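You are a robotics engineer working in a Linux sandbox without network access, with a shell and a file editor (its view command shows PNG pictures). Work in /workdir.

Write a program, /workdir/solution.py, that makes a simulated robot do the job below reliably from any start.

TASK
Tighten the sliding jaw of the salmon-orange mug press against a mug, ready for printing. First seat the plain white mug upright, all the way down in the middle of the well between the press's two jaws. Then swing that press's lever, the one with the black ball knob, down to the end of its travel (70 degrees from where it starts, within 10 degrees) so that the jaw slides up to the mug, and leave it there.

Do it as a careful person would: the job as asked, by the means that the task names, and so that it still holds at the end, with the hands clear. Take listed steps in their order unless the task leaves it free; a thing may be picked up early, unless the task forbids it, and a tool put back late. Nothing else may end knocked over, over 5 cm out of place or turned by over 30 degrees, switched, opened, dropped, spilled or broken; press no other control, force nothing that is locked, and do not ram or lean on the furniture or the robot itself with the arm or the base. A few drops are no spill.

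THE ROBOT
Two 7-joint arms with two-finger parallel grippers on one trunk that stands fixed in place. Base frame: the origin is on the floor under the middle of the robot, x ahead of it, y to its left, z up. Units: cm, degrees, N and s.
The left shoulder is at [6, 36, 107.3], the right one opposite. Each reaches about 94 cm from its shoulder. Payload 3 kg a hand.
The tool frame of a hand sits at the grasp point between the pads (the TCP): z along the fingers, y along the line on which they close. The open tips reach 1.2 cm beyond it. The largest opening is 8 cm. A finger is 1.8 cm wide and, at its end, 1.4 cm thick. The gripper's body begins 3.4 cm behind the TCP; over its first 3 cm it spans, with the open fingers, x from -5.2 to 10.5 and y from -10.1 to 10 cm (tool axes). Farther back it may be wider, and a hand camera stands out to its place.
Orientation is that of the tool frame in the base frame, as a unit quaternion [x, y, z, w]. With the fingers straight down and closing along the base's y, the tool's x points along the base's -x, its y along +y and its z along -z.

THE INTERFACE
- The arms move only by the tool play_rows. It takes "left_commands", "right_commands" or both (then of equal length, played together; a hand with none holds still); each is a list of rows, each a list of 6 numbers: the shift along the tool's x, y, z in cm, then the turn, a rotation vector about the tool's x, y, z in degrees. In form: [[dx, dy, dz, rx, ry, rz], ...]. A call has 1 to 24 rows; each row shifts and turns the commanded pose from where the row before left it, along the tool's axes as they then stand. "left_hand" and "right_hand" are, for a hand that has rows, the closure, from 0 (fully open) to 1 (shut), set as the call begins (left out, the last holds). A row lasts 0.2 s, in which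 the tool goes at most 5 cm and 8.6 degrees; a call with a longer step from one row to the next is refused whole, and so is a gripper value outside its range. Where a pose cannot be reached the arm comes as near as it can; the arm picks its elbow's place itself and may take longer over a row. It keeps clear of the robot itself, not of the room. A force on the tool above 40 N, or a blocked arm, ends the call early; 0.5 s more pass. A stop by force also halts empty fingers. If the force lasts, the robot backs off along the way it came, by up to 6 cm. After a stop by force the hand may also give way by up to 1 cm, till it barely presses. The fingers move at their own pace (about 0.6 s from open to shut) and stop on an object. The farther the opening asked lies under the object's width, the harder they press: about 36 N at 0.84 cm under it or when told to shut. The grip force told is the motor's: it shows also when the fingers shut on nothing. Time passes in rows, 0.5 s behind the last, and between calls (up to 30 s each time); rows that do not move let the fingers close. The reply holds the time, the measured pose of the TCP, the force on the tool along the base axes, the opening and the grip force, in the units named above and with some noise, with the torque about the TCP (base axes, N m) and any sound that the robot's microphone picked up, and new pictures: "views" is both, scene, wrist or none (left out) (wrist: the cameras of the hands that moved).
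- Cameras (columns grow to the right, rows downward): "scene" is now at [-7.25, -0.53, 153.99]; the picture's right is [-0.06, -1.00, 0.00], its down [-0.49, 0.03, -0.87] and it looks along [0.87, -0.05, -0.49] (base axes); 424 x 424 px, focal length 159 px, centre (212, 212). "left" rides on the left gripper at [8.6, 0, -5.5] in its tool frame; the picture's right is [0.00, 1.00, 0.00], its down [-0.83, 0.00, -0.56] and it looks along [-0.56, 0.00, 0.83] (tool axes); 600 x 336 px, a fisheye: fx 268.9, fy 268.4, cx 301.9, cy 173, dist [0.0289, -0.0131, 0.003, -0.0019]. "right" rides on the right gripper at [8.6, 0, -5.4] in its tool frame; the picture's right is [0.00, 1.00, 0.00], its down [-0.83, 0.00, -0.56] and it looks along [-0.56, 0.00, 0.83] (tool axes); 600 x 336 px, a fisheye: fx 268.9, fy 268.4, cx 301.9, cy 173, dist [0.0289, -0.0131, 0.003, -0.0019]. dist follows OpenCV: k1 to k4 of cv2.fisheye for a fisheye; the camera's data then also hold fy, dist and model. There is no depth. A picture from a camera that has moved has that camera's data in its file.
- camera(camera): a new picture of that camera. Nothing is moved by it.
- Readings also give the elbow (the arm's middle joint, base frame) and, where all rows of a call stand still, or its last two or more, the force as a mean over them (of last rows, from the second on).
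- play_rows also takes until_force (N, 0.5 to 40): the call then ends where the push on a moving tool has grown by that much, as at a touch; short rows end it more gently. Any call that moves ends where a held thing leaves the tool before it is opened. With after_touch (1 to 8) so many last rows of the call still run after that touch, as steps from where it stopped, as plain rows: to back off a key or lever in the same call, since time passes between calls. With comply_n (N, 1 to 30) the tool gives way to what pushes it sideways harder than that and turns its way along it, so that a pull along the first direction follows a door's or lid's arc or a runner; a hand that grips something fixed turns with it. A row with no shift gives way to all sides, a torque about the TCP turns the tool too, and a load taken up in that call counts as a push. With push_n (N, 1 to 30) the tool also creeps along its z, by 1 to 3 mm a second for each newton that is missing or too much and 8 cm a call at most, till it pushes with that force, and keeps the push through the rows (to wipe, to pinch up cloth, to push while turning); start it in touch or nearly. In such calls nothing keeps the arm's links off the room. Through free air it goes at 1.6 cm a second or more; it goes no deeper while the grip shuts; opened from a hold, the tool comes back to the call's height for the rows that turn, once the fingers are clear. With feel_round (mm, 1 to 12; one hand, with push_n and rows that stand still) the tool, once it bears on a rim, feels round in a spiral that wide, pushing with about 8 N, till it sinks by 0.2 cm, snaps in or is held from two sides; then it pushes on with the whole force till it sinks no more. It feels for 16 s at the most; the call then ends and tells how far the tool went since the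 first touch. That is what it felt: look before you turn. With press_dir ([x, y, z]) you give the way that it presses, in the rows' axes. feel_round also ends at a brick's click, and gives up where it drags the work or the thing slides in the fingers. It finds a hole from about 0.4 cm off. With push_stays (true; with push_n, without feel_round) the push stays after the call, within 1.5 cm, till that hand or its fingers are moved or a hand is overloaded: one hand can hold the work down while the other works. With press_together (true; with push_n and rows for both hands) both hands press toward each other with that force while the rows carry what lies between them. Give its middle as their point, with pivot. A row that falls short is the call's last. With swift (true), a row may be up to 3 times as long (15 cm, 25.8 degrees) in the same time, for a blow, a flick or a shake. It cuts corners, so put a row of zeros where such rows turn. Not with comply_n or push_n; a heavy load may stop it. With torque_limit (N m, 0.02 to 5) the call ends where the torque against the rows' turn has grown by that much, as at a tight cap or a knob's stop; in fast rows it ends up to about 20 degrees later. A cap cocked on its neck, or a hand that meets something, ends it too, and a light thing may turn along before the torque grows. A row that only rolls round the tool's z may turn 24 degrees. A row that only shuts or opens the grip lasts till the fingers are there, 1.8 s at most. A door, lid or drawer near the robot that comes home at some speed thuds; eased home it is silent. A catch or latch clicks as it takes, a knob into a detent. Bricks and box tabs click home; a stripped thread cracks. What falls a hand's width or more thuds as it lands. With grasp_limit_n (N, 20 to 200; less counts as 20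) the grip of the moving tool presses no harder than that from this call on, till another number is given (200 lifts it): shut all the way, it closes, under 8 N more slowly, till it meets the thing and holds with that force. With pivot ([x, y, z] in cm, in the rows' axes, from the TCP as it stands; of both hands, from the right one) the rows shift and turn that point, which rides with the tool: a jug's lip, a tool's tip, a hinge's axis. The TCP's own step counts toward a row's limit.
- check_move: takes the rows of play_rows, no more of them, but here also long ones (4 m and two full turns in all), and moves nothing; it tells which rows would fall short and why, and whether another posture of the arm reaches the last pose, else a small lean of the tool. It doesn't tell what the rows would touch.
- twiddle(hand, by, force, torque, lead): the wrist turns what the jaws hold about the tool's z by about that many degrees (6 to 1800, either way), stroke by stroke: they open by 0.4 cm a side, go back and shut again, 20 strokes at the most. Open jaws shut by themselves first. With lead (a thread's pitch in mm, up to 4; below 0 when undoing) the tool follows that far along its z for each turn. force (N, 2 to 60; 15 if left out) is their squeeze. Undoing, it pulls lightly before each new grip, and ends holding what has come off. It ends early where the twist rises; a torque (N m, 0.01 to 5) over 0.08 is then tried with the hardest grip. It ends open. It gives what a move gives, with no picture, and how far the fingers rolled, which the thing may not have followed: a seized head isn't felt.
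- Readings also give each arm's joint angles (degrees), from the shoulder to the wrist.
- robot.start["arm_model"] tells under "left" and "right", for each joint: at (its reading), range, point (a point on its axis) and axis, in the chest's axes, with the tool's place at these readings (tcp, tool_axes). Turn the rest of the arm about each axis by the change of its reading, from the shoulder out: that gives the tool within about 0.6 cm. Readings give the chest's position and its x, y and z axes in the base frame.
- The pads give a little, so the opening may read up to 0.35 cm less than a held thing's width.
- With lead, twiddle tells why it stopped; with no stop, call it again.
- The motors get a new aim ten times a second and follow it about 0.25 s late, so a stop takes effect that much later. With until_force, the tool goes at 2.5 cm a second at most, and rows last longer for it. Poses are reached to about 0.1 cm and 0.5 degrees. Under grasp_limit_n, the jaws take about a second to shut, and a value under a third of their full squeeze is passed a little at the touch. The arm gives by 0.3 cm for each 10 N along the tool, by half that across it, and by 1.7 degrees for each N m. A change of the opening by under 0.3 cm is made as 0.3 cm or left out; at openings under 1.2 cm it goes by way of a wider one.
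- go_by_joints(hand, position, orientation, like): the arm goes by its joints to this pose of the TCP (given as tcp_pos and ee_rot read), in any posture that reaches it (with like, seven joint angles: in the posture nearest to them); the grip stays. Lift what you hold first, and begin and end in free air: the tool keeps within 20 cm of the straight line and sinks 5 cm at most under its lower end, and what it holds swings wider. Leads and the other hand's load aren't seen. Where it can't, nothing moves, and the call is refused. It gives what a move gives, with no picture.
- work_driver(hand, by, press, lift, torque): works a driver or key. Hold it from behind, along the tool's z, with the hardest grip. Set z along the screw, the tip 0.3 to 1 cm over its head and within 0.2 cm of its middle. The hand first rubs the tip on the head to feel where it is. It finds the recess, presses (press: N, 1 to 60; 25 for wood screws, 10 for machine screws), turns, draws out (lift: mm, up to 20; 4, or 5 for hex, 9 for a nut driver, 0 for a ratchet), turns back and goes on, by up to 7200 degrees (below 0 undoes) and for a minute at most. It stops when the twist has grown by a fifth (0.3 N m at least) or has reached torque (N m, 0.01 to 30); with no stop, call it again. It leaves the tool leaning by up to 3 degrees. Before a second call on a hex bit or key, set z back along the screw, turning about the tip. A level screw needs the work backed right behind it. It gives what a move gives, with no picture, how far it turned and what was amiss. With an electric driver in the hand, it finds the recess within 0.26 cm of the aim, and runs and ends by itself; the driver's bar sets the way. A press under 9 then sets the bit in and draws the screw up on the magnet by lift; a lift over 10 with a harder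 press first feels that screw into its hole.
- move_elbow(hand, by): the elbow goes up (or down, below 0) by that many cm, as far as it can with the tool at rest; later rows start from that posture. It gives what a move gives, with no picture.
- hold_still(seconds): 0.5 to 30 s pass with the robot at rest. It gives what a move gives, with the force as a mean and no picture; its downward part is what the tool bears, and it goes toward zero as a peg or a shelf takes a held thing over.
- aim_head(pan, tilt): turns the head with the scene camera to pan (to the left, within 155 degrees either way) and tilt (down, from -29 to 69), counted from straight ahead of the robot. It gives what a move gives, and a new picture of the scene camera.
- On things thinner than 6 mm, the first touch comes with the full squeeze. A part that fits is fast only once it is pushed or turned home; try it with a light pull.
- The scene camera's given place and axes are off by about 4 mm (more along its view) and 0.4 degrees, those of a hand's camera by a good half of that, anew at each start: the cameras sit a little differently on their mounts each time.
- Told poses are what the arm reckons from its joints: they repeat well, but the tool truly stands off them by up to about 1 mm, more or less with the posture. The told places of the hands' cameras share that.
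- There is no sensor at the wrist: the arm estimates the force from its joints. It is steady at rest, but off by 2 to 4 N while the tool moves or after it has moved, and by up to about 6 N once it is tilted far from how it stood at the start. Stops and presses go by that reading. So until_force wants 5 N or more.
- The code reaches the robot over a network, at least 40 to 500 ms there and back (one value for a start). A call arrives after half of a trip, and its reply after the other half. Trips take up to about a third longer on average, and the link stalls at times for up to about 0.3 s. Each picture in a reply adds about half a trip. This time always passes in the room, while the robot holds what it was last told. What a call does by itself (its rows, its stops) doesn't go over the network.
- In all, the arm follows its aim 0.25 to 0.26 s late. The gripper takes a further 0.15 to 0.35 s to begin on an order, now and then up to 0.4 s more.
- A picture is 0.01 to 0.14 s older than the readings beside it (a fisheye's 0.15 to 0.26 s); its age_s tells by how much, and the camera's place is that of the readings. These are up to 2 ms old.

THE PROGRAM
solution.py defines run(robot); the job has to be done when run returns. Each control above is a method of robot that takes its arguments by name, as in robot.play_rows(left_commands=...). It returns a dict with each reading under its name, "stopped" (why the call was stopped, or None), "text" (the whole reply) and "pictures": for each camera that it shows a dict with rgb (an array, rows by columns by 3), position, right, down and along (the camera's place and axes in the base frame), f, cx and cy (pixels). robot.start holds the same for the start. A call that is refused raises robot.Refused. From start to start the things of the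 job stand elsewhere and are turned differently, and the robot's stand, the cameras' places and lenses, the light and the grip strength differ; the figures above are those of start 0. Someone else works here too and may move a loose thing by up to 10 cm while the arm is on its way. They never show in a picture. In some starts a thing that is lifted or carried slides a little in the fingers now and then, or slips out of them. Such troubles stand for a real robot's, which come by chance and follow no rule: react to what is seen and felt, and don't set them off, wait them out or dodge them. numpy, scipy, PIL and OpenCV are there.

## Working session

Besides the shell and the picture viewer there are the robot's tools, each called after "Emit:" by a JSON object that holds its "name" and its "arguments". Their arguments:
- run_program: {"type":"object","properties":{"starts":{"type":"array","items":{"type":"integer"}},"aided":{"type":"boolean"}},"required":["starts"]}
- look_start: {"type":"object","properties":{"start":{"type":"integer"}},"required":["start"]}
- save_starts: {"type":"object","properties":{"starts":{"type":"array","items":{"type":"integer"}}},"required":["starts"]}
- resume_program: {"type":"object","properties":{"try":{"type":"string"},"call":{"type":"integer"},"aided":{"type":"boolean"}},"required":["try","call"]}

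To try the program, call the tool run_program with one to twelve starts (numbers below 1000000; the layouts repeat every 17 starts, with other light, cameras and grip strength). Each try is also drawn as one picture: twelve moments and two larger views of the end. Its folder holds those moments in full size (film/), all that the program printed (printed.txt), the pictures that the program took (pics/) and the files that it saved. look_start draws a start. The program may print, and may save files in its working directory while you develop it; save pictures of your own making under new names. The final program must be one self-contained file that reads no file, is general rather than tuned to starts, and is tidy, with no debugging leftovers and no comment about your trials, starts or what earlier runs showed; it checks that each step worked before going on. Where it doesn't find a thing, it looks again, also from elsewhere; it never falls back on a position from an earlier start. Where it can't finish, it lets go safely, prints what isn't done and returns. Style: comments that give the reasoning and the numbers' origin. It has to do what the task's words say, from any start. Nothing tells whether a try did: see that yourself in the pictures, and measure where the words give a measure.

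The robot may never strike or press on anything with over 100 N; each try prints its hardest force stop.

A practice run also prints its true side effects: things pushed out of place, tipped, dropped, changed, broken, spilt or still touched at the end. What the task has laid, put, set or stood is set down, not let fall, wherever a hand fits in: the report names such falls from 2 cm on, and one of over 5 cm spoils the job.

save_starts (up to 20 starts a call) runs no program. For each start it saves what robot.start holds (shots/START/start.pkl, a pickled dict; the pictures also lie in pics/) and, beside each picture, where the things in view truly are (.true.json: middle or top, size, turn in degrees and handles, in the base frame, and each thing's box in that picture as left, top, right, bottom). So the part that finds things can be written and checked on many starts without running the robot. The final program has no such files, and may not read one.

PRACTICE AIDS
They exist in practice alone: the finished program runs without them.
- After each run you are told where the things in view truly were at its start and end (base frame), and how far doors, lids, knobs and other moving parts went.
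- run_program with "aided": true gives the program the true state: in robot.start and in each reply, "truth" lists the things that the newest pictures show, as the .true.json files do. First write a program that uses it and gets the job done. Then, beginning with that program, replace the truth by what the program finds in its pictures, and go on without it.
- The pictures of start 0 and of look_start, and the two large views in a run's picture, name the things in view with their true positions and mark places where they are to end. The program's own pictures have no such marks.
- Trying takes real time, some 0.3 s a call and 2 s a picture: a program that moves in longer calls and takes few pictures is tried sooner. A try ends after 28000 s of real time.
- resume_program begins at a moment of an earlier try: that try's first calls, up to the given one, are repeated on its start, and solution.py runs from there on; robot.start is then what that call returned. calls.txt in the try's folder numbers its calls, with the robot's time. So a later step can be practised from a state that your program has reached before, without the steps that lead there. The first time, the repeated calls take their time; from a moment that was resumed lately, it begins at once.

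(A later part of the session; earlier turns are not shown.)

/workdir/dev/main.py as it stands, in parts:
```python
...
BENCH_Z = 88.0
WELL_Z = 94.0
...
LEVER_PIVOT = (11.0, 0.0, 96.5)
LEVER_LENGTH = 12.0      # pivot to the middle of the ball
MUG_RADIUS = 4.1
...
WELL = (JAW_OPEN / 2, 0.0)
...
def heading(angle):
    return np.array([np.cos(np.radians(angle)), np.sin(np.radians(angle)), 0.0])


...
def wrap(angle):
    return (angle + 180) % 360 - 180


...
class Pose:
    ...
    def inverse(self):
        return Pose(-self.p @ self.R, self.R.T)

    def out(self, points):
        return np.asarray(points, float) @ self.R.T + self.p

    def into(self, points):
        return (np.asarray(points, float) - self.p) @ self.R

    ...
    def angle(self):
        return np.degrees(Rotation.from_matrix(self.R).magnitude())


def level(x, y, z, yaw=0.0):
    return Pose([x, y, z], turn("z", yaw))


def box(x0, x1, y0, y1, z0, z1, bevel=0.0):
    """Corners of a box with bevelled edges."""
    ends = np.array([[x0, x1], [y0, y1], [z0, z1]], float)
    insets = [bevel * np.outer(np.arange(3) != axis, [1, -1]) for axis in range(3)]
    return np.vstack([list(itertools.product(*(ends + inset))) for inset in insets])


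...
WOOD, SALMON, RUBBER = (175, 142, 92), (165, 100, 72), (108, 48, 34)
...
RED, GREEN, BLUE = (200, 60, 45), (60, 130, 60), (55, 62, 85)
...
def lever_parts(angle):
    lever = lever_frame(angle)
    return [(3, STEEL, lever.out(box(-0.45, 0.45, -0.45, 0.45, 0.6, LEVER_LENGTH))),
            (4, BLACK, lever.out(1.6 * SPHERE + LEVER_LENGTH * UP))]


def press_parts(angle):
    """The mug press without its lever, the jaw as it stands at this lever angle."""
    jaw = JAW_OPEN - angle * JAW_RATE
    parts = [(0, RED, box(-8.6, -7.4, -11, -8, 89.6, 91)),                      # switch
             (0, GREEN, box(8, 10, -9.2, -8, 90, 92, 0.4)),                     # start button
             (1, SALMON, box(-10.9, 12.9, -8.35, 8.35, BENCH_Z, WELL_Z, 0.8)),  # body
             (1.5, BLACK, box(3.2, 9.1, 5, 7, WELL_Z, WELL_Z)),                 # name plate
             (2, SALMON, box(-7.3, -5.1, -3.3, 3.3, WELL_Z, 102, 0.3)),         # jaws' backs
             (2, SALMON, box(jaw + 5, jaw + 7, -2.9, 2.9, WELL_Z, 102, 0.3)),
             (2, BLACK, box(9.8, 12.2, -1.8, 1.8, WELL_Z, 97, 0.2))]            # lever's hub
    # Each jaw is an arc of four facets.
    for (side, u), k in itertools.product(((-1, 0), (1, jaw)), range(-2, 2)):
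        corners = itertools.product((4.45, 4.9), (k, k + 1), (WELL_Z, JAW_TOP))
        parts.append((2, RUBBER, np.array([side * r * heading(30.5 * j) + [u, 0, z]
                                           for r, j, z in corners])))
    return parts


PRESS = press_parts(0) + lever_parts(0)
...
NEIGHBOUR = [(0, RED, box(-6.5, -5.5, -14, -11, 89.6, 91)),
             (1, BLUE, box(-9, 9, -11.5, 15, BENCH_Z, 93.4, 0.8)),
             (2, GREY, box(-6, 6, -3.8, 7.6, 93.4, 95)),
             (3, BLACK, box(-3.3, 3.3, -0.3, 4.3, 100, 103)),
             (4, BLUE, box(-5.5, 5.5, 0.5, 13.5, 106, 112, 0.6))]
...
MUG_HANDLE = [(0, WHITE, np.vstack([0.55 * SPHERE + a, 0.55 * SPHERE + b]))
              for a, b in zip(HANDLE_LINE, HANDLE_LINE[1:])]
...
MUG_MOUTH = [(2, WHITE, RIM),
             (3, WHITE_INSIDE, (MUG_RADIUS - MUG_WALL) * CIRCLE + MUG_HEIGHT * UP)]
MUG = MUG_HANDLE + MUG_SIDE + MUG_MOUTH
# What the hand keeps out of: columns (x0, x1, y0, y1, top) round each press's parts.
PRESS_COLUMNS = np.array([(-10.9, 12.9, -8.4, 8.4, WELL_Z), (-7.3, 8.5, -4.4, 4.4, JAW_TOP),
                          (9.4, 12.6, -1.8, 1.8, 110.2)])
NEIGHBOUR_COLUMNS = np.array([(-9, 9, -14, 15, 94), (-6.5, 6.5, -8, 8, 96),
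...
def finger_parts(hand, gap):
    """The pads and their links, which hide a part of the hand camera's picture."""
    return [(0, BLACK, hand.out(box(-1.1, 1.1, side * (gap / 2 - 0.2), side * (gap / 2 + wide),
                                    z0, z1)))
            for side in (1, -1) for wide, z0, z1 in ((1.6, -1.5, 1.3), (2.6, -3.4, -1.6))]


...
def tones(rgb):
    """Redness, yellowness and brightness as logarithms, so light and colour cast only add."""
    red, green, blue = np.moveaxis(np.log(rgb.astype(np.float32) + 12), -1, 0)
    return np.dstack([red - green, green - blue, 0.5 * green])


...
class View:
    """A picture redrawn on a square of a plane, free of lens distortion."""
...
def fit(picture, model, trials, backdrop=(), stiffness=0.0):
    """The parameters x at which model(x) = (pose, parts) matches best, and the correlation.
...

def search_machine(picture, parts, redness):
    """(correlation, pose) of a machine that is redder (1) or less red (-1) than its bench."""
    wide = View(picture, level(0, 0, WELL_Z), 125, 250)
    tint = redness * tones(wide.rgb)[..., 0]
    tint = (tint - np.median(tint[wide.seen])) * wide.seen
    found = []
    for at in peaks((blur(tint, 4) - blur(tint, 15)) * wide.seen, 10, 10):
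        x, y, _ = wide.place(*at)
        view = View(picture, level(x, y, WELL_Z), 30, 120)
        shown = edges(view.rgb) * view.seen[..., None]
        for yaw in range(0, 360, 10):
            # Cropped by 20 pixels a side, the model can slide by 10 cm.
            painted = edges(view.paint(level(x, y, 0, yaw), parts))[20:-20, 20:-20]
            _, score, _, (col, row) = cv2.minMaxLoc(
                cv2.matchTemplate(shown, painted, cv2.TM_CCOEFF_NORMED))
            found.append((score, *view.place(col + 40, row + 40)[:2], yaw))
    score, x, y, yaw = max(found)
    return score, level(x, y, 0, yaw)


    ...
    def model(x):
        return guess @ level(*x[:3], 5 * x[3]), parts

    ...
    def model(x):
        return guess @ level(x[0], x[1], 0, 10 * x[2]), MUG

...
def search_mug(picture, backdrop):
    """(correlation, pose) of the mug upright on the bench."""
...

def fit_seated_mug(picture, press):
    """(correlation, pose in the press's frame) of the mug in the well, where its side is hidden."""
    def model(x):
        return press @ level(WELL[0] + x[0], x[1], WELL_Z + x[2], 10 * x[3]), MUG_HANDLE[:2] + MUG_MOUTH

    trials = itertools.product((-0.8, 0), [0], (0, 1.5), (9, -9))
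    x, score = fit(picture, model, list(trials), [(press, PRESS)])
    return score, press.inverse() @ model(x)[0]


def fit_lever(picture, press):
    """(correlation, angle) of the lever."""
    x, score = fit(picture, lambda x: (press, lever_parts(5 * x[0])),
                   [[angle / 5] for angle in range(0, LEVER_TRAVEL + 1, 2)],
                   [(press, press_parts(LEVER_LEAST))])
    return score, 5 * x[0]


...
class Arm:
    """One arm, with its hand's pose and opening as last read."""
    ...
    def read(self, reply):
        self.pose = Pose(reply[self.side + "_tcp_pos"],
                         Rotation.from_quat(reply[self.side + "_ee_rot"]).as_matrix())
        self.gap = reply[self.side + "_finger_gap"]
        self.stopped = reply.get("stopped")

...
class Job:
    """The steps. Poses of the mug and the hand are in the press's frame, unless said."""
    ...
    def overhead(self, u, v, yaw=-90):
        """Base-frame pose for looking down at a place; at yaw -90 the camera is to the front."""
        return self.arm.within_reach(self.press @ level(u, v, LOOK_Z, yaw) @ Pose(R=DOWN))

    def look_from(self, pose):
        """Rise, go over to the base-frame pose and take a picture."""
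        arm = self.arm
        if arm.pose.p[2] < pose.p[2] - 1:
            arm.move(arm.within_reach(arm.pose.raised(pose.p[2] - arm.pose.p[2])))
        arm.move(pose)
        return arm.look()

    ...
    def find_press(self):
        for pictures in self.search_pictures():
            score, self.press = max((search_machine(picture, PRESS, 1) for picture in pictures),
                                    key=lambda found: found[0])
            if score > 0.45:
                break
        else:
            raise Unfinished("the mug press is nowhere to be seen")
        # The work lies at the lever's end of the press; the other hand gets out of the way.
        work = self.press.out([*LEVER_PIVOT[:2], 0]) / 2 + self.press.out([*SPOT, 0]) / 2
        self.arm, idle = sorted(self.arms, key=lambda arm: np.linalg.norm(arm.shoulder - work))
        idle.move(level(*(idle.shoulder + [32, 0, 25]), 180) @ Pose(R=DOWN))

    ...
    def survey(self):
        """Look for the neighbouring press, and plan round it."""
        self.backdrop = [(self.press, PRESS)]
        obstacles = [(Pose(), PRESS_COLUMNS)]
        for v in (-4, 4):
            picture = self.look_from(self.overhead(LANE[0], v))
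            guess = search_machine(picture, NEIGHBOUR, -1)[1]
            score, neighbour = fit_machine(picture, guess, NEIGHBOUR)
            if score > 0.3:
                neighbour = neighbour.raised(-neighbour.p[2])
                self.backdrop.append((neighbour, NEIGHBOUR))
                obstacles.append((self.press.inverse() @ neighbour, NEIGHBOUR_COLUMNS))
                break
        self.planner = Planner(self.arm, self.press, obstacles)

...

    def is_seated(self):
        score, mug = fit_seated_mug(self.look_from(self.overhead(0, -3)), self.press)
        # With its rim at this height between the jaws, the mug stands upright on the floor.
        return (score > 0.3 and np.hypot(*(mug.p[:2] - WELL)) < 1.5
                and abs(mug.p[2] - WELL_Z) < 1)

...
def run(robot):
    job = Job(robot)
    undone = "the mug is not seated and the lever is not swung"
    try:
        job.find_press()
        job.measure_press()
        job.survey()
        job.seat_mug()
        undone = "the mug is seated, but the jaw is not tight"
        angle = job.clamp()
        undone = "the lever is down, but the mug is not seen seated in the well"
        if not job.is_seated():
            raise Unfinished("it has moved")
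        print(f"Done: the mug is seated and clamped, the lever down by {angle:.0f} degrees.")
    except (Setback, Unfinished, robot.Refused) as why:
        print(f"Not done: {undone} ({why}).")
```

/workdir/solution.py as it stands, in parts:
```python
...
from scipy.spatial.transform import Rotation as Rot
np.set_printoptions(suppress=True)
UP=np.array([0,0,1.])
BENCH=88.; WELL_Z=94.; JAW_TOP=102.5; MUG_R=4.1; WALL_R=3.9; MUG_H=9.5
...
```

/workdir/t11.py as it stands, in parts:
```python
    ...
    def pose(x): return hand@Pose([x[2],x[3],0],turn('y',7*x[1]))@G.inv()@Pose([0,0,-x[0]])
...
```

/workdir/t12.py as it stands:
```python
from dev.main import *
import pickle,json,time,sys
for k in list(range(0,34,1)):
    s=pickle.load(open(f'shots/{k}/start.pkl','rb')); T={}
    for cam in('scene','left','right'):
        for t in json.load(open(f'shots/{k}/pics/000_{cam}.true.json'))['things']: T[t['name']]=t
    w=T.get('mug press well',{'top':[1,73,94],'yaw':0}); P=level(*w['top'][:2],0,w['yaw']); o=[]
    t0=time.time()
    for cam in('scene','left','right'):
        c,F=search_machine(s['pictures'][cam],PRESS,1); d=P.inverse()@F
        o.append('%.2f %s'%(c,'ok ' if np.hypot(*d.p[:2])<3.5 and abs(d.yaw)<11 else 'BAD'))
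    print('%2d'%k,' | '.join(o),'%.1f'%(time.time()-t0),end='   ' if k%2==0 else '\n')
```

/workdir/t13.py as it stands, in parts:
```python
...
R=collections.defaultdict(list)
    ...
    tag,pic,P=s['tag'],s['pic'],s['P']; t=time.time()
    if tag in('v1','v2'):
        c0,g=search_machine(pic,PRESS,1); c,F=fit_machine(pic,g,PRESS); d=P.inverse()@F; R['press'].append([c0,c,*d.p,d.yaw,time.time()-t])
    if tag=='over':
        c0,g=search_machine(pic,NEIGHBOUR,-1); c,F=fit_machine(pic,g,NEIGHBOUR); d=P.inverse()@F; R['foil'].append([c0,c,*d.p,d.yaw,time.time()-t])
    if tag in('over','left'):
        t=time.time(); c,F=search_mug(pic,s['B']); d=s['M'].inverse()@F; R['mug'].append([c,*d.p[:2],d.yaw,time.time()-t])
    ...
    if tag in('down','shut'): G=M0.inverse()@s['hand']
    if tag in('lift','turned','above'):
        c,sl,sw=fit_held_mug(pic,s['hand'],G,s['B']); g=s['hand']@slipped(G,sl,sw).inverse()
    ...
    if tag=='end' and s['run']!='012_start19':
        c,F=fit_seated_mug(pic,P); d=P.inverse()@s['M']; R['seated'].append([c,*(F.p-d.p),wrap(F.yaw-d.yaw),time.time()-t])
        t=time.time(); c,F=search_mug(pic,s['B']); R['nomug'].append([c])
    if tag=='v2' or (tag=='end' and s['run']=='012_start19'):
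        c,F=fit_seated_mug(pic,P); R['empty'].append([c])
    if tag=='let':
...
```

```bash
cd /workdir; python - <<'E'
s=open('dev/main.py').read()
def rep(a,b,n=1):
    global s
    assert s.count(a)>=1,a
    s=s.replace(a,b)
rep("LEVER_LENGTH = 12.0 ","LEVER_LENGTH = 12.5 ")
rep("box(-0.45, 0.45, -0.45, 0.45, 0.6, LEVER_LENGTH)","box(-0.3, 0.3, -0.3, 0.3, 0.6, LEVER_LENGTH)")
rep("box(-10.9, 12.9, -8.35, 8.35, BENCH_Z, WELL_Z, 0.8)),  # body","box(-10.9, 12.9, -8.55, 8.55, BENCH_Z, WELL_Z, 1)),    # body")
rep("box(9.8, 12.2, -1.8, 1.8, WELL_Z, 97, 0.2))]            #","box(9.8, 12.2, -1.9, 1.9, WELL_Z, 96.8, 0.2))]          #")
rep("itertools.product((4.45, 4.9)","itertools.product((4.5, 5.1)")
rep("heading(30.5 * j)","heading(31 * j)")
rep("(9.4, 12.6, -1.8, 1.8, 110.2)","(9.4, 12.6, -1.9, 1.9, 110.7)")
rep("(-10.9, 12.9, -8.4, 8.4, WELL_Z)","(-10.9, 12.9, -8.6, 8.6, WELL_Z)")
rep('''def search_machine(picture, parts, redness):
    """(correlation, pose) of a machine that is redder (1) or less red (-1) than its bench."""
    wide = View(picture, level(0, 0, WELL_Z), 125, 250)
    tint = redness * tones(wide.rgb)[..., 0]
''','''def search_machine(picture, parts, colour, yaws=range(0, 360, 10)):
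    """(correlation, pose) of a machine, tried wherever the picture leans toward its colour."""
    wide = View(picture, level(0, 0, WELL_Z), 125, 250)
    own, wood = tones(np.array([[colour, WOOD]]))[0]
    tint = tones(wide.rgb) @ (own - wood)
''')
rep("for yaw in range(0, 360, 10):\n            # Cropped","for yaw in yaws:\n            # Cropped")
rep("PRESS, 1)","PRESS, SALMON)")
rep("search_machine(picture, NEIGHBOUR, -1)[1]","search_machine(picture, NEIGHBOUR, BLUE, self.press.yaw + np.arange(-30, 31, 10))[1]")
rep('''        return press @ level(WELL[0] + x[0], x[1], WELL_Z + x[2], 10 * x[3]), MUG_HANDLE[:2] + MUG_MOUTH

    trials = itertools.product((-0.8, 0), [0], (0, 1.5), (9, -9))
    x, score = fit(picture, model, list(trials), [(press, PRESS)])
    return score, press.inverse() @ model(x)[0]''','''        mug = place(x)
        # The side goes on the body but under the jaws; the mouth goes over them.
        return press, jaws + [(1.7 if layer < 2 else layer + 1, colour, mug.out(points))
                              for layer, colour, points in MUG]

    trials = itertools.product((-0.8, 0), [0], (0, 1.5), (9, -9))
    x, score = fit(picture, model, list(trials), [(press, [p for p in parts if p[0] < 2])])
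    return score, place(x)''')
rep('''def fit_seated_mug(picture, press):
    """(correlation, pose in the press's frame) of the mug in the well, where its side is hidden."""
''','''def fit_seated_mug(picture, press, angle):
    """(correlation, pose in the press's frame) of the mug in the well, at this lever angle."""
    parts = press_parts(angle)
    jaws = [part for part in parts if part[0] == 2]

    def place(x):
        return level(WELL[0] + x[0], x[1], WELL_Z + x[2], 10 * x[3])

''')
open('dev/main.py','w').write(s)
t=open('t13.py').read()
t=t.replace("PRESS,1)","PRESS,SALMON)").replace("NEIGHBOUR,-1)","NEIGHBOUR,BLUE,P.yaw+np.arange(-30,31,10))").replace("c,F=fit_seated_mug(pic,P); d","c,F=fit_seated_mug(pic,P,60); d").replace("c,F=fit_seated_mug(pic,P); R","c,F=fit_seated_mug(pic,P,0); R")
t=t.replace("if tag in('over','left'):","if tag in('xx',):").replace("('lift','turned','above')","('xx',)").replace("t=time.time(); c,F=search_mug(pic,s['B']); R['nomug'].append([c])","").replace("if tag=='v2' or","if tag in('v1','press') or").replace("R['empty'].append([c])","R['empty'].append([c,*F.p])")
open('t13b.py','w').write(t)
E
sed -i 's/PRESS,1)/PRESS,SALMON)/' t12.py; python t13b.py & python t12.py > /tmp/o12; wait; cat /tmp/o12
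```

```text
press 16 
  min [ 0.41  0.58 -0.21 -0.25 -0.16 -0.66  1.48] 
  med [ 0.47  0.64 -0.01  0.01 -0.09 -0.12  1.59] 
  max [0.54 0.68 0.2  0.22 0.03 0.57 1.72]
empty 15 
  min [   0.28 -265.26   -0.86 -577.58] 
  med [ 0.47  1.    1.34 82.51] 
  max [  0.65   2.85 235.7   98.59]
foil 14 
  min [ 0.44  0.46 45.98  2.25 -0.33 -1.06  0.6 ] 
  med [ 0.49  0.48 46.15  2.41 -0.08 -0.59  0.69] 
  max [ 0.54  0.53 46.52  2.56  0.33 -0.07  0.85]
lever 14 
  min [ 0.56 -0.44  0.11] 
  med [0.65 0.04 0.13] 
  max [0.68 0.57 0.16]
seated 13 
  min [ 0.56 -0.18 -0.15 -0.22 -0.85  0.51] 
  med [ 0.6  -0.06 -0.04 -0.12  0.08  0.56] 
  max [0.63 0.22 0.11 0.08 1.25 0.67]
 0 0.65 ok  | 0.58 ok  | 0.58 ok  3.4    1 0.67 ok  | 0.58 ok  | 0.58 ok  3.5
 2 0.62 ok  | 0.64 ok  | 0.51 ok  3.5    3 0.61 ok  | 0.50 ok  | 0.54 ok  3.5
 4 0.64 ok  | 0.56 ok  | 0.54 ok  3.5    5 0.64 ok  | 0.64 ok  | 0.50 ok  3.4
 6 0.68 ok  | 0.57 ok  | 0.64 ok  3.4    7 0.48 ok  | 0.56 ok  | 0.50 ok  3.4
 8 0.62 ok  | 0.59 ok  | 0.50 ok  3.4    9 0.56 ok  | 0.59 ok  | 0.45 ok  3.5
10 0.61 ok  | 0.53 ok  | 0.55 ok  3.5   11 0.60 ok  | 0.47 ok  | 0.55 ok  3.5
12 0.63 ok  | 0.58 ok  | 0.43 ok  3.5   13 0.27 BAD | 0.27 BAD | 0.26 BAD 3.6
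14 0.66 ok  | 0.54 ok  | 0.60 ok  3.4   15 0.67 ok  | 0.59 ok  | 0.63 ok  3.1
16 0.60 ok  | 0.61 ok  | 0.52 ok  3.1   17 0.67 ok  | 0.62 ok  | 0.64 ok  3.1
18 0.65 ok  | 0.58 ok  | 0.59 ok  3.1   19 0.61 ok  | 0.59 ok  | 0.49 ok  3.1
20 0.60 ok  | 0.57 ok  | 0.59 ok  3.1   21 0.66 ok  | 0.58 ok  | 0.57 ok  3.1
22 0.63 ok  | 0.62 ok  | 0.52 ok  3.0   23 0.69 ok  | 0.58 ok  | 0.66 ok  3.3
24 0.60 ok  | 0.59 ok  | 0.49 ok  3.6   25 0.60 ok  | 0.44 ok  | 0.57 ok  3.6
26 0.57 ok  | 0.59 ok  | 0.49 ok  3.6   27 0.60 ok  | 0.49 ok  | 0.56 ok  3.9
28 0.60 ok  | 0.50 ok  | 0.56 ok  3.7   29 0.65 ok  | 0.52 ok  | 0.63 ok  3.4
30 0.28 BAD | 0.27 BAD | 0.26 BAD 3.5   31 0.64 ok  | 0.54 ok  | 0.62 ok  3.4
32 0.66 ok  | 0.54 ok  | 0.64 ok  3.5   33 0.60 ok  | 0.56 ok  | 0.49 ok  3.5
```

```bash
cd /workdir; python - <<'E'
s=open('dev/main.py').read()
s=s.replace("[(press, [p for p in parts if p[0] < 2])])","[(press, [p for p in parts if p[0] < 2])],\n                   np.array([0.02, 0.02, 0.02, 0]))")
s=s.replace("box(-10.9, 12.9, -8.55, 8.55, BENCH_Z, WELL_Z, 1)),    # body","box(-10.85, 12.85, -8.5, 8.5, BENCH_Z, WELL_Z, 1)),    # body")
s=s.replace("""    def is_seated(self):
        score, mug = fit_seated_mug(self.look_from(self.overhead(0, -3)), self.press)""","""    def is_seated(self, lever=0):
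        score, mug = fit_seated_mug(self.look_from(self.overhead(0, -3)), self.press, lever)""").replace("if not job.is_seated():","if not job.is_seated(angle):").replace("return (score > 0.3 and np.hypot","return (score > 0.42 and np.hypot")
open('dev/main.py','w').write(s)
E
cat > dev/hook.py <<'E'

import pickle as _pk, time as _tm
_L={'shots':[],'T':{},'job':None}
def _mug():
    m=_L['T'].get('blank mug'); j=_L['job']
    if not m or j.press is None: return ''
    c=j.press.into(np.array(m['centre'])-1.85*heading(m['yaw']))
    return ' |true %.2f %.2f z%.1f h%d t%d'%(c[0],c[1],m['foot_top_z'][0],wrap(m['yaw']-j.press.yaw),m['tilt'])
_init=Job.__init__
def _i(self,r): _init(self,r); _L['job']=self
Job.__init__=_i
def _look(self):
    self.read(self.robot.hold_still(seconds=0.5))
    r=self.robot.camera(camera=self.side); picture=r["pictures"][self.side]
    if 'truth' in r: _L['T']={t['name']:t for t in r['truth']}
    out={**picture, "position": picture["position"] + self.pose.R @ self.camera_error,"fingers": finger_parts(self.pose, self.gap)}
    j=_L['job']
    _L['shots'].append(dict(pic=out,p=self.pose.p,R=self.pose.R,gap=self.gap,truth=r.get('truth',[]),press=None if j.press is None else (j.press.p,j.press.yaw),calls=[]))
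    return out
Arm.look=_look
def _wrap(name,fmt):
    f=globals()[name]
    def g(*a,**k):
        r=f(*a,**k)
        if _L['shots']: _L['shots'][-1]['calls'].append(name)
        s=fmt(r)
        if s and _V: print(' ',len(_L['shots']),name[4:] if name[:3]=='fit' else name,s)
        return r
    globals()[name]=g
def _p(P):
    d=_L['job'].press.inverse()@P; return '%.2f %.2f h%d'%(*d.p[:2],d.yaw)
_V=True
_wrap('search_mug',lambda r:'c%.2f %s'%(r[0],_p(r[1]))+_mug())
_wrap('fit_held_mug',lambda r:'c%.2f s%.2f w%.1f gap%.2f'%(*r,_L['job'].arm.gap)+_mug())
_wrap('fit_seated_mug',lambda r:'c%.2f %s h%d'%(r[0],r[1].p.round(2),r[1].yaw)+_mug())
_wrap('fit_lever',lambda r:'c%.2f %.1f'%r)
_wrap('fit_machine',lambda r:'c%.2f %s %.1f'%(r[0],r[1].p.round(2),r[1].yaw) if r[0]<.45 else '')
_mp=Job.measure_press
def _m(self): _mp(self); print('  press',self.press.p[:2].round(2),round(self.press.yaw,1),'cam',self.arm.camera_error.round(2),self.arm.side)
Job.measure_press=_m
_run=run
def run(robot):
    try: _run(robot)
    finally: _pk.dump(_L['shots'],open('log.pkl','wb'))
E
cat dev/main.py dev/hook.py > solution.py; sed -i "s/if tag in('v1','v2'):/if tag in('xx',):/; s/if tag=='over':/if tag=='xx':/" t13b.py; python t13b.py
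```

```text
empty 15 
  min [ 0.2  -0.16 -1.28 93.08] 
  med [ 0.34  0.7  -0.35 93.62] 
  max [ 0.41  1.48 -0.18 93.9 ]
lever 14 
  min [ 0.56 -0.44  0.12] 
  med [0.65 0.04 0.14] 
  max [0.67 0.57 0.16]
seated 13 
  min [ 0.54 -0.08 -0.27 -0.09 -1.2   0.46] 
  med [ 0.59 -0.03 -0.09 -0.04  0.15  0.67] 
  max [0.61 0.29 0.03 0.17 2.42 0.77]
```

Emit:
{"name": "run_program", "arguments": {"starts": [19,30], "aided": true}}

```text
start 19: the program ran to its end; ended at 115 s after 54 calls; force stops 0; side effects: none; picture: runs/013_start19/film.png
truly, at the start (base frame, cm): blank mug middle [27.0, -72.0, 92.7], turned 159.0 degrees; mug press well top [50.9, -52.3, 94.0], turned -135.0 degrees; mug press clamp lever middle [43.1, -60.1, 106.2], turned to 0.0 degrees (shut 0.0, open 70.0); mug press jaw middle [46.2, -57.1, 98.3], slid to 0.0 (shut -0.1, open 2.3); mug press start button middle [38.2, -52.4, 91.0], slid to -0.0 (shut 0.0, open 0.4); mug press power switch middle [49.5, -39.6, 90.5], turned to -25.0 degrees (shut -25.0, open 25.0); paint bottle middle [74.8, -72.0, 150.0], turned -152.0 degrees; paint bottle middle [59.2, -88.2, 150.0], turned -122.0 degrees
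truly, at the end (base frame, cm): blank mug middle [52.4, -53.5, 98.8], turned -44.0 degrees; mug press well top [50.9, -52.3, 94.0], turned -135.0 degrees; mug press clamp lever middle [37.1, -54.1, 101.1], turned to 61.2 degrees (shut 0.0, open 70.0); mug press jaw middle [47.4, -55.8, 98.3], slid to 1.79 (shut -0.1, open 2.3); mug press start button middle [38.2, -52.4, 91.0], slid to -0.0 (shut 0.0, open 0.4); mug press power switch middle [49.5, -39.6, 90.5], turned to -25.0 degrees (shut -25.0, open 25.0); bandana middle [70.0, -29.0, 88.0], its own corners [[70.0, -10.6, 88.0], [51.6, -29.0, 88.0], [70.0, -47.4, 88.0], [88.4, -29.0, 88.0]], 100% lying open
truly, parts that move: mug press clamp lever turns from 0 (shut) to 70 (open) degrees: 0 at the start, 0 to 61.6 on the way, 61.2 at the end; mug press jaw slides from -1 (shut) to 23 (open) mm: 0 at the start, 0 to 18 on the way, 17.9 at the end; mug press start button slides from 0 (shut) to 4 (open) mm: -0 at the start, -0 to -0 on the way, -0 at the end; mug press power switch turns from -25 (shut) to 25 (open) degrees: -25 at the start, -25 to -25 on the way, -25 at the end; foil press ram slides from -1 (shut) to 51 (open) mm: -0 at the start, -0 to -0 on the way, -0 at the end; foil press power switch turns from -25 (shut) to 25 (open) degrees: -25 at the start, -25 to -25 on the way, -25 at the end; foil press table slides from 0 (shut) to 100 (open) mm: 0 at the start, 0 to 0 on the way, 0 at the end; foil press lever turns from 0 (shut) to 80 (open) degrees: -0 at the start, -0 to -0 on the way, -0 at the end
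  press [ 50.87 -52.31] -135.1 cam [-0.21  0.08 -0.03] right
  3 machine c0.45 [ 19.94 -86.85  -0.09] -135.2
  4 search_mug c0.64 30.20 -1.17 h-66 |true 30.05 -1.22 z88.0 h-65 t0
  6 held_mug c0.65 s0.48 w0.1 gap0.40 |true 25.11 -10.14 z90.0 h93 t0
  7 held_mug c0.61 s0.47 w-0.8 gap0.40 |true 0.81 -0.21 z104.6 h92 t0
  8 seated_mug c0.58 [ 3.900e-01 -2.000e-02  9.388e+01] h92 |true 0.28 -0.07 z94.0 h93 t0
  9 lever c0.57 60.7
  10 seated_mug c0.61 [-0.13  0.14 93.98] h90 |true -0.21 0.07 z94.0 h91 t0
Done: the mug is seated and clamped, the lever down by 61 degrees.

start 30: the program ran to its end; ended at 149 s after 77 calls; force stops 0; side effects: none; picture: runs/013_start30/film.png
truly, at the start (base frame, cm): blank mug middle [18.8, 69.1, 92.7], turned -78.0 degrees; mug press well top [1.0, 73.0, 94.0], turned 0.0 degrees; mug press clamp lever middle [12.0, 73.0, 106.2], turned to 0.0 degrees (shut 0.0, open 70.0); foil press lever middle [47.0, 83.7, 128.9], turned to -0.0 degrees (shut 0.0, open 80.0); foil press ram middle [47.0, 78.0, 102.9], slid to -0.0 (shut -0.1, open 5.1)
truly, at the end (base frame, cm): blank mug middle [1.0, 71.1, 98.8], turned -85.0 degrees; mug press well top [1.0, 73.0, 94.0], turned 0.0 degrees; mug press clamp lever middle [12.0, 64.5, 101.2], turned to 61.2 degrees (shut 0.0, open 70.0); mug press jaw middle [5.9, 73.0, 98.3], slid to 1.79 (shut -0.1, open 2.3); mug press start button middle [10.0, 64.1, 91.0], slid to -0.0 (shut 0.0, open 0.4); mug press power switch middle [-7.0, 63.0, 90.5], turned to -25.0 degrees (shut -25.0, open 25.0); bandana middle [-29.0, 70.0, 88.0], its own corners [[-42.0, 57.0, 88.0], [-16.0, 57.0, 88.0], [-16.0, 83.0, 88.0], [-42.0, 83.0, 88.0]], 100% lying open
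truly, parts that move: mug press clamp lever turns from 0 (shut) to 70 (open) degrees: 0 at the start, 0 to 61.7 on the way, 61.2 at the end; foil press lever turns from 0 (shut) to 80 (open) degrees: -0 at the start, -0 to -0 on the way, -0 at the end; foil press ram slides from -1 (shut) to 51 (open) mm: -0 at the start, -0 to -0 on the way, -0 at the end; mug press jaw slides from -1 (shut) to 23 (open) mm: 0 at the start, 0 to 18.1 on the way, 17.9 at the end; mug press start button slides from 0 (shut) to 4 (open) mm: -0 at the start, -0 to -0 on the way, -0 at the end; mug press power switch turns from -25 (shut) to 25 (open) degrees: -25 at the start, -25 to -25 on the way, -25 at the end; foil press power switch turns from -25 (shut) to 25 (open) degrees: -25 at the start, -25 to -25 on the way, -25 at the end; foil press table slides from 0 (shut) to 100 (open) mm: 0 at the start, 0 to 0 on the way, 0 at the end
  press [ 0.95 73.  ] -0.1 cam [ 0.37 -0.2  -0.2 ] left
  6 search_mug c0.67 17.46 -1.98 h-77 |true 17.47 -2.06 z88.0 h-77 t0
  8 held_mug c0.59 s-0.08 w-0.9 gap0.58 |true 25.15 -9.95 z90.4 h-76 t0
  9 search_mug c0.73 25.12 -9.84 h-77 |true 25.15 -9.95 z88.0 h-76 t0
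  11 held_mug c0.52 s0.04 w-0.3 gap0.51 |true 25.07 -9.91 z90.4 h-86 t0
  12 held_mug c0.68 s-0.01 w-0.2 gap0.51 |true 0.75 0.15 z104.8 h-86 t1
  13 seated_mug c0.57 [ 0.31  0.17 94.01] h-86 |true 0.35 0.15 z94.0 h-86 t0
  14 lever c0.57 60.9
  15 seated_mug c0.63 [-0.16 -0.   94.08] h-84 |true -0.11 -0.06 z94.0 h-84 t0
Done: the mug is seated and clamped, the lever down by 61 degrees.
```

```bash
cd /workdir; python - <<'E'
s=open('dev/main.py').read()
a=s.index('def fit_seated_mug'); b=s.index('def fit_lever')
s=s[:a]+'''def fit_seated_mug(picture, press, angle):
    """(gain in correlation over an empty well, pose in the press's frame) of a mug in the well."""
    parts = press_parts(angle)
    jaws = [part for part in parts if part[0] == 2]
    body = [(press, [part for part in parts if part[0] < 2])]

    def place(x):
        return level(WELL[0] + x[0], x[1], WELL_Z + x[2], 10 * x[3])

    def model(x):
        # The mug's side is painted under the jaws, its mouth over them.
        return press, jaws + [(0 if layer < 2 else layer + 1, colour, place(x).out(points))
                              for layer, colour, points in MUG]

    trials = list(itertools.product((-0.8, 0), [0], (0, 1.5), (9, -9)))
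    x, filled = fit(picture, model, trials, body, np.array([0.02, 0.02, 0.02, 0]))
    _, empty = fit(picture, lambda x: (press, jaws), [[0]], body)
    return filled - empty, place(x)


'''+s[b:]
s=s.replace("        score, mug = fit_seated_mug(","        gain, mug = fit_seated_mug(").replace("""        return (score > 0.42 and np.hypot(*(mug.p[:2] - WELL)) < 1.5
                and abs(mug.p[2] - WELL_Z) < 1)""","        return gain > 0 and np.hypot(*(mug.p[:2] - WELL)) < 1.5 and abs(mug.p[2] - WELL_Z) < 1")
open('dev/main.py','w').write(s)
h=open('dev/hook.py').read()
h=h.replace("_V=True","_V=True\nnp.set_printoptions(suppress=True)").replace("r[0]<.45","r[0]<.4")
open('dev/hook.py','w').write(h)
E
cat dev/main.py dev/hook.py > solution.py; python t13b.py
```

```text
empty 15 
  min [-0.19 -0.16 -1.28 93.08] 
  med [-0.17  0.7  -0.35 93.62] 
  max [-0.12  1.48 -0.18 93.9 ]
lever 14 
  min [ 0.56 -0.44  0.11] 
  med [0.65 0.04 0.13] 
  max [0.67 0.57 0.15]
seated 13 
  min [ 0.18 -0.08 -0.27 -0.09 -1.2   0.48] 
  med [ 0.22 -0.03 -0.09 -0.04  0.15  0.76] 
  max [0.28 0.29 0.03 0.17 2.42 0.86]
```

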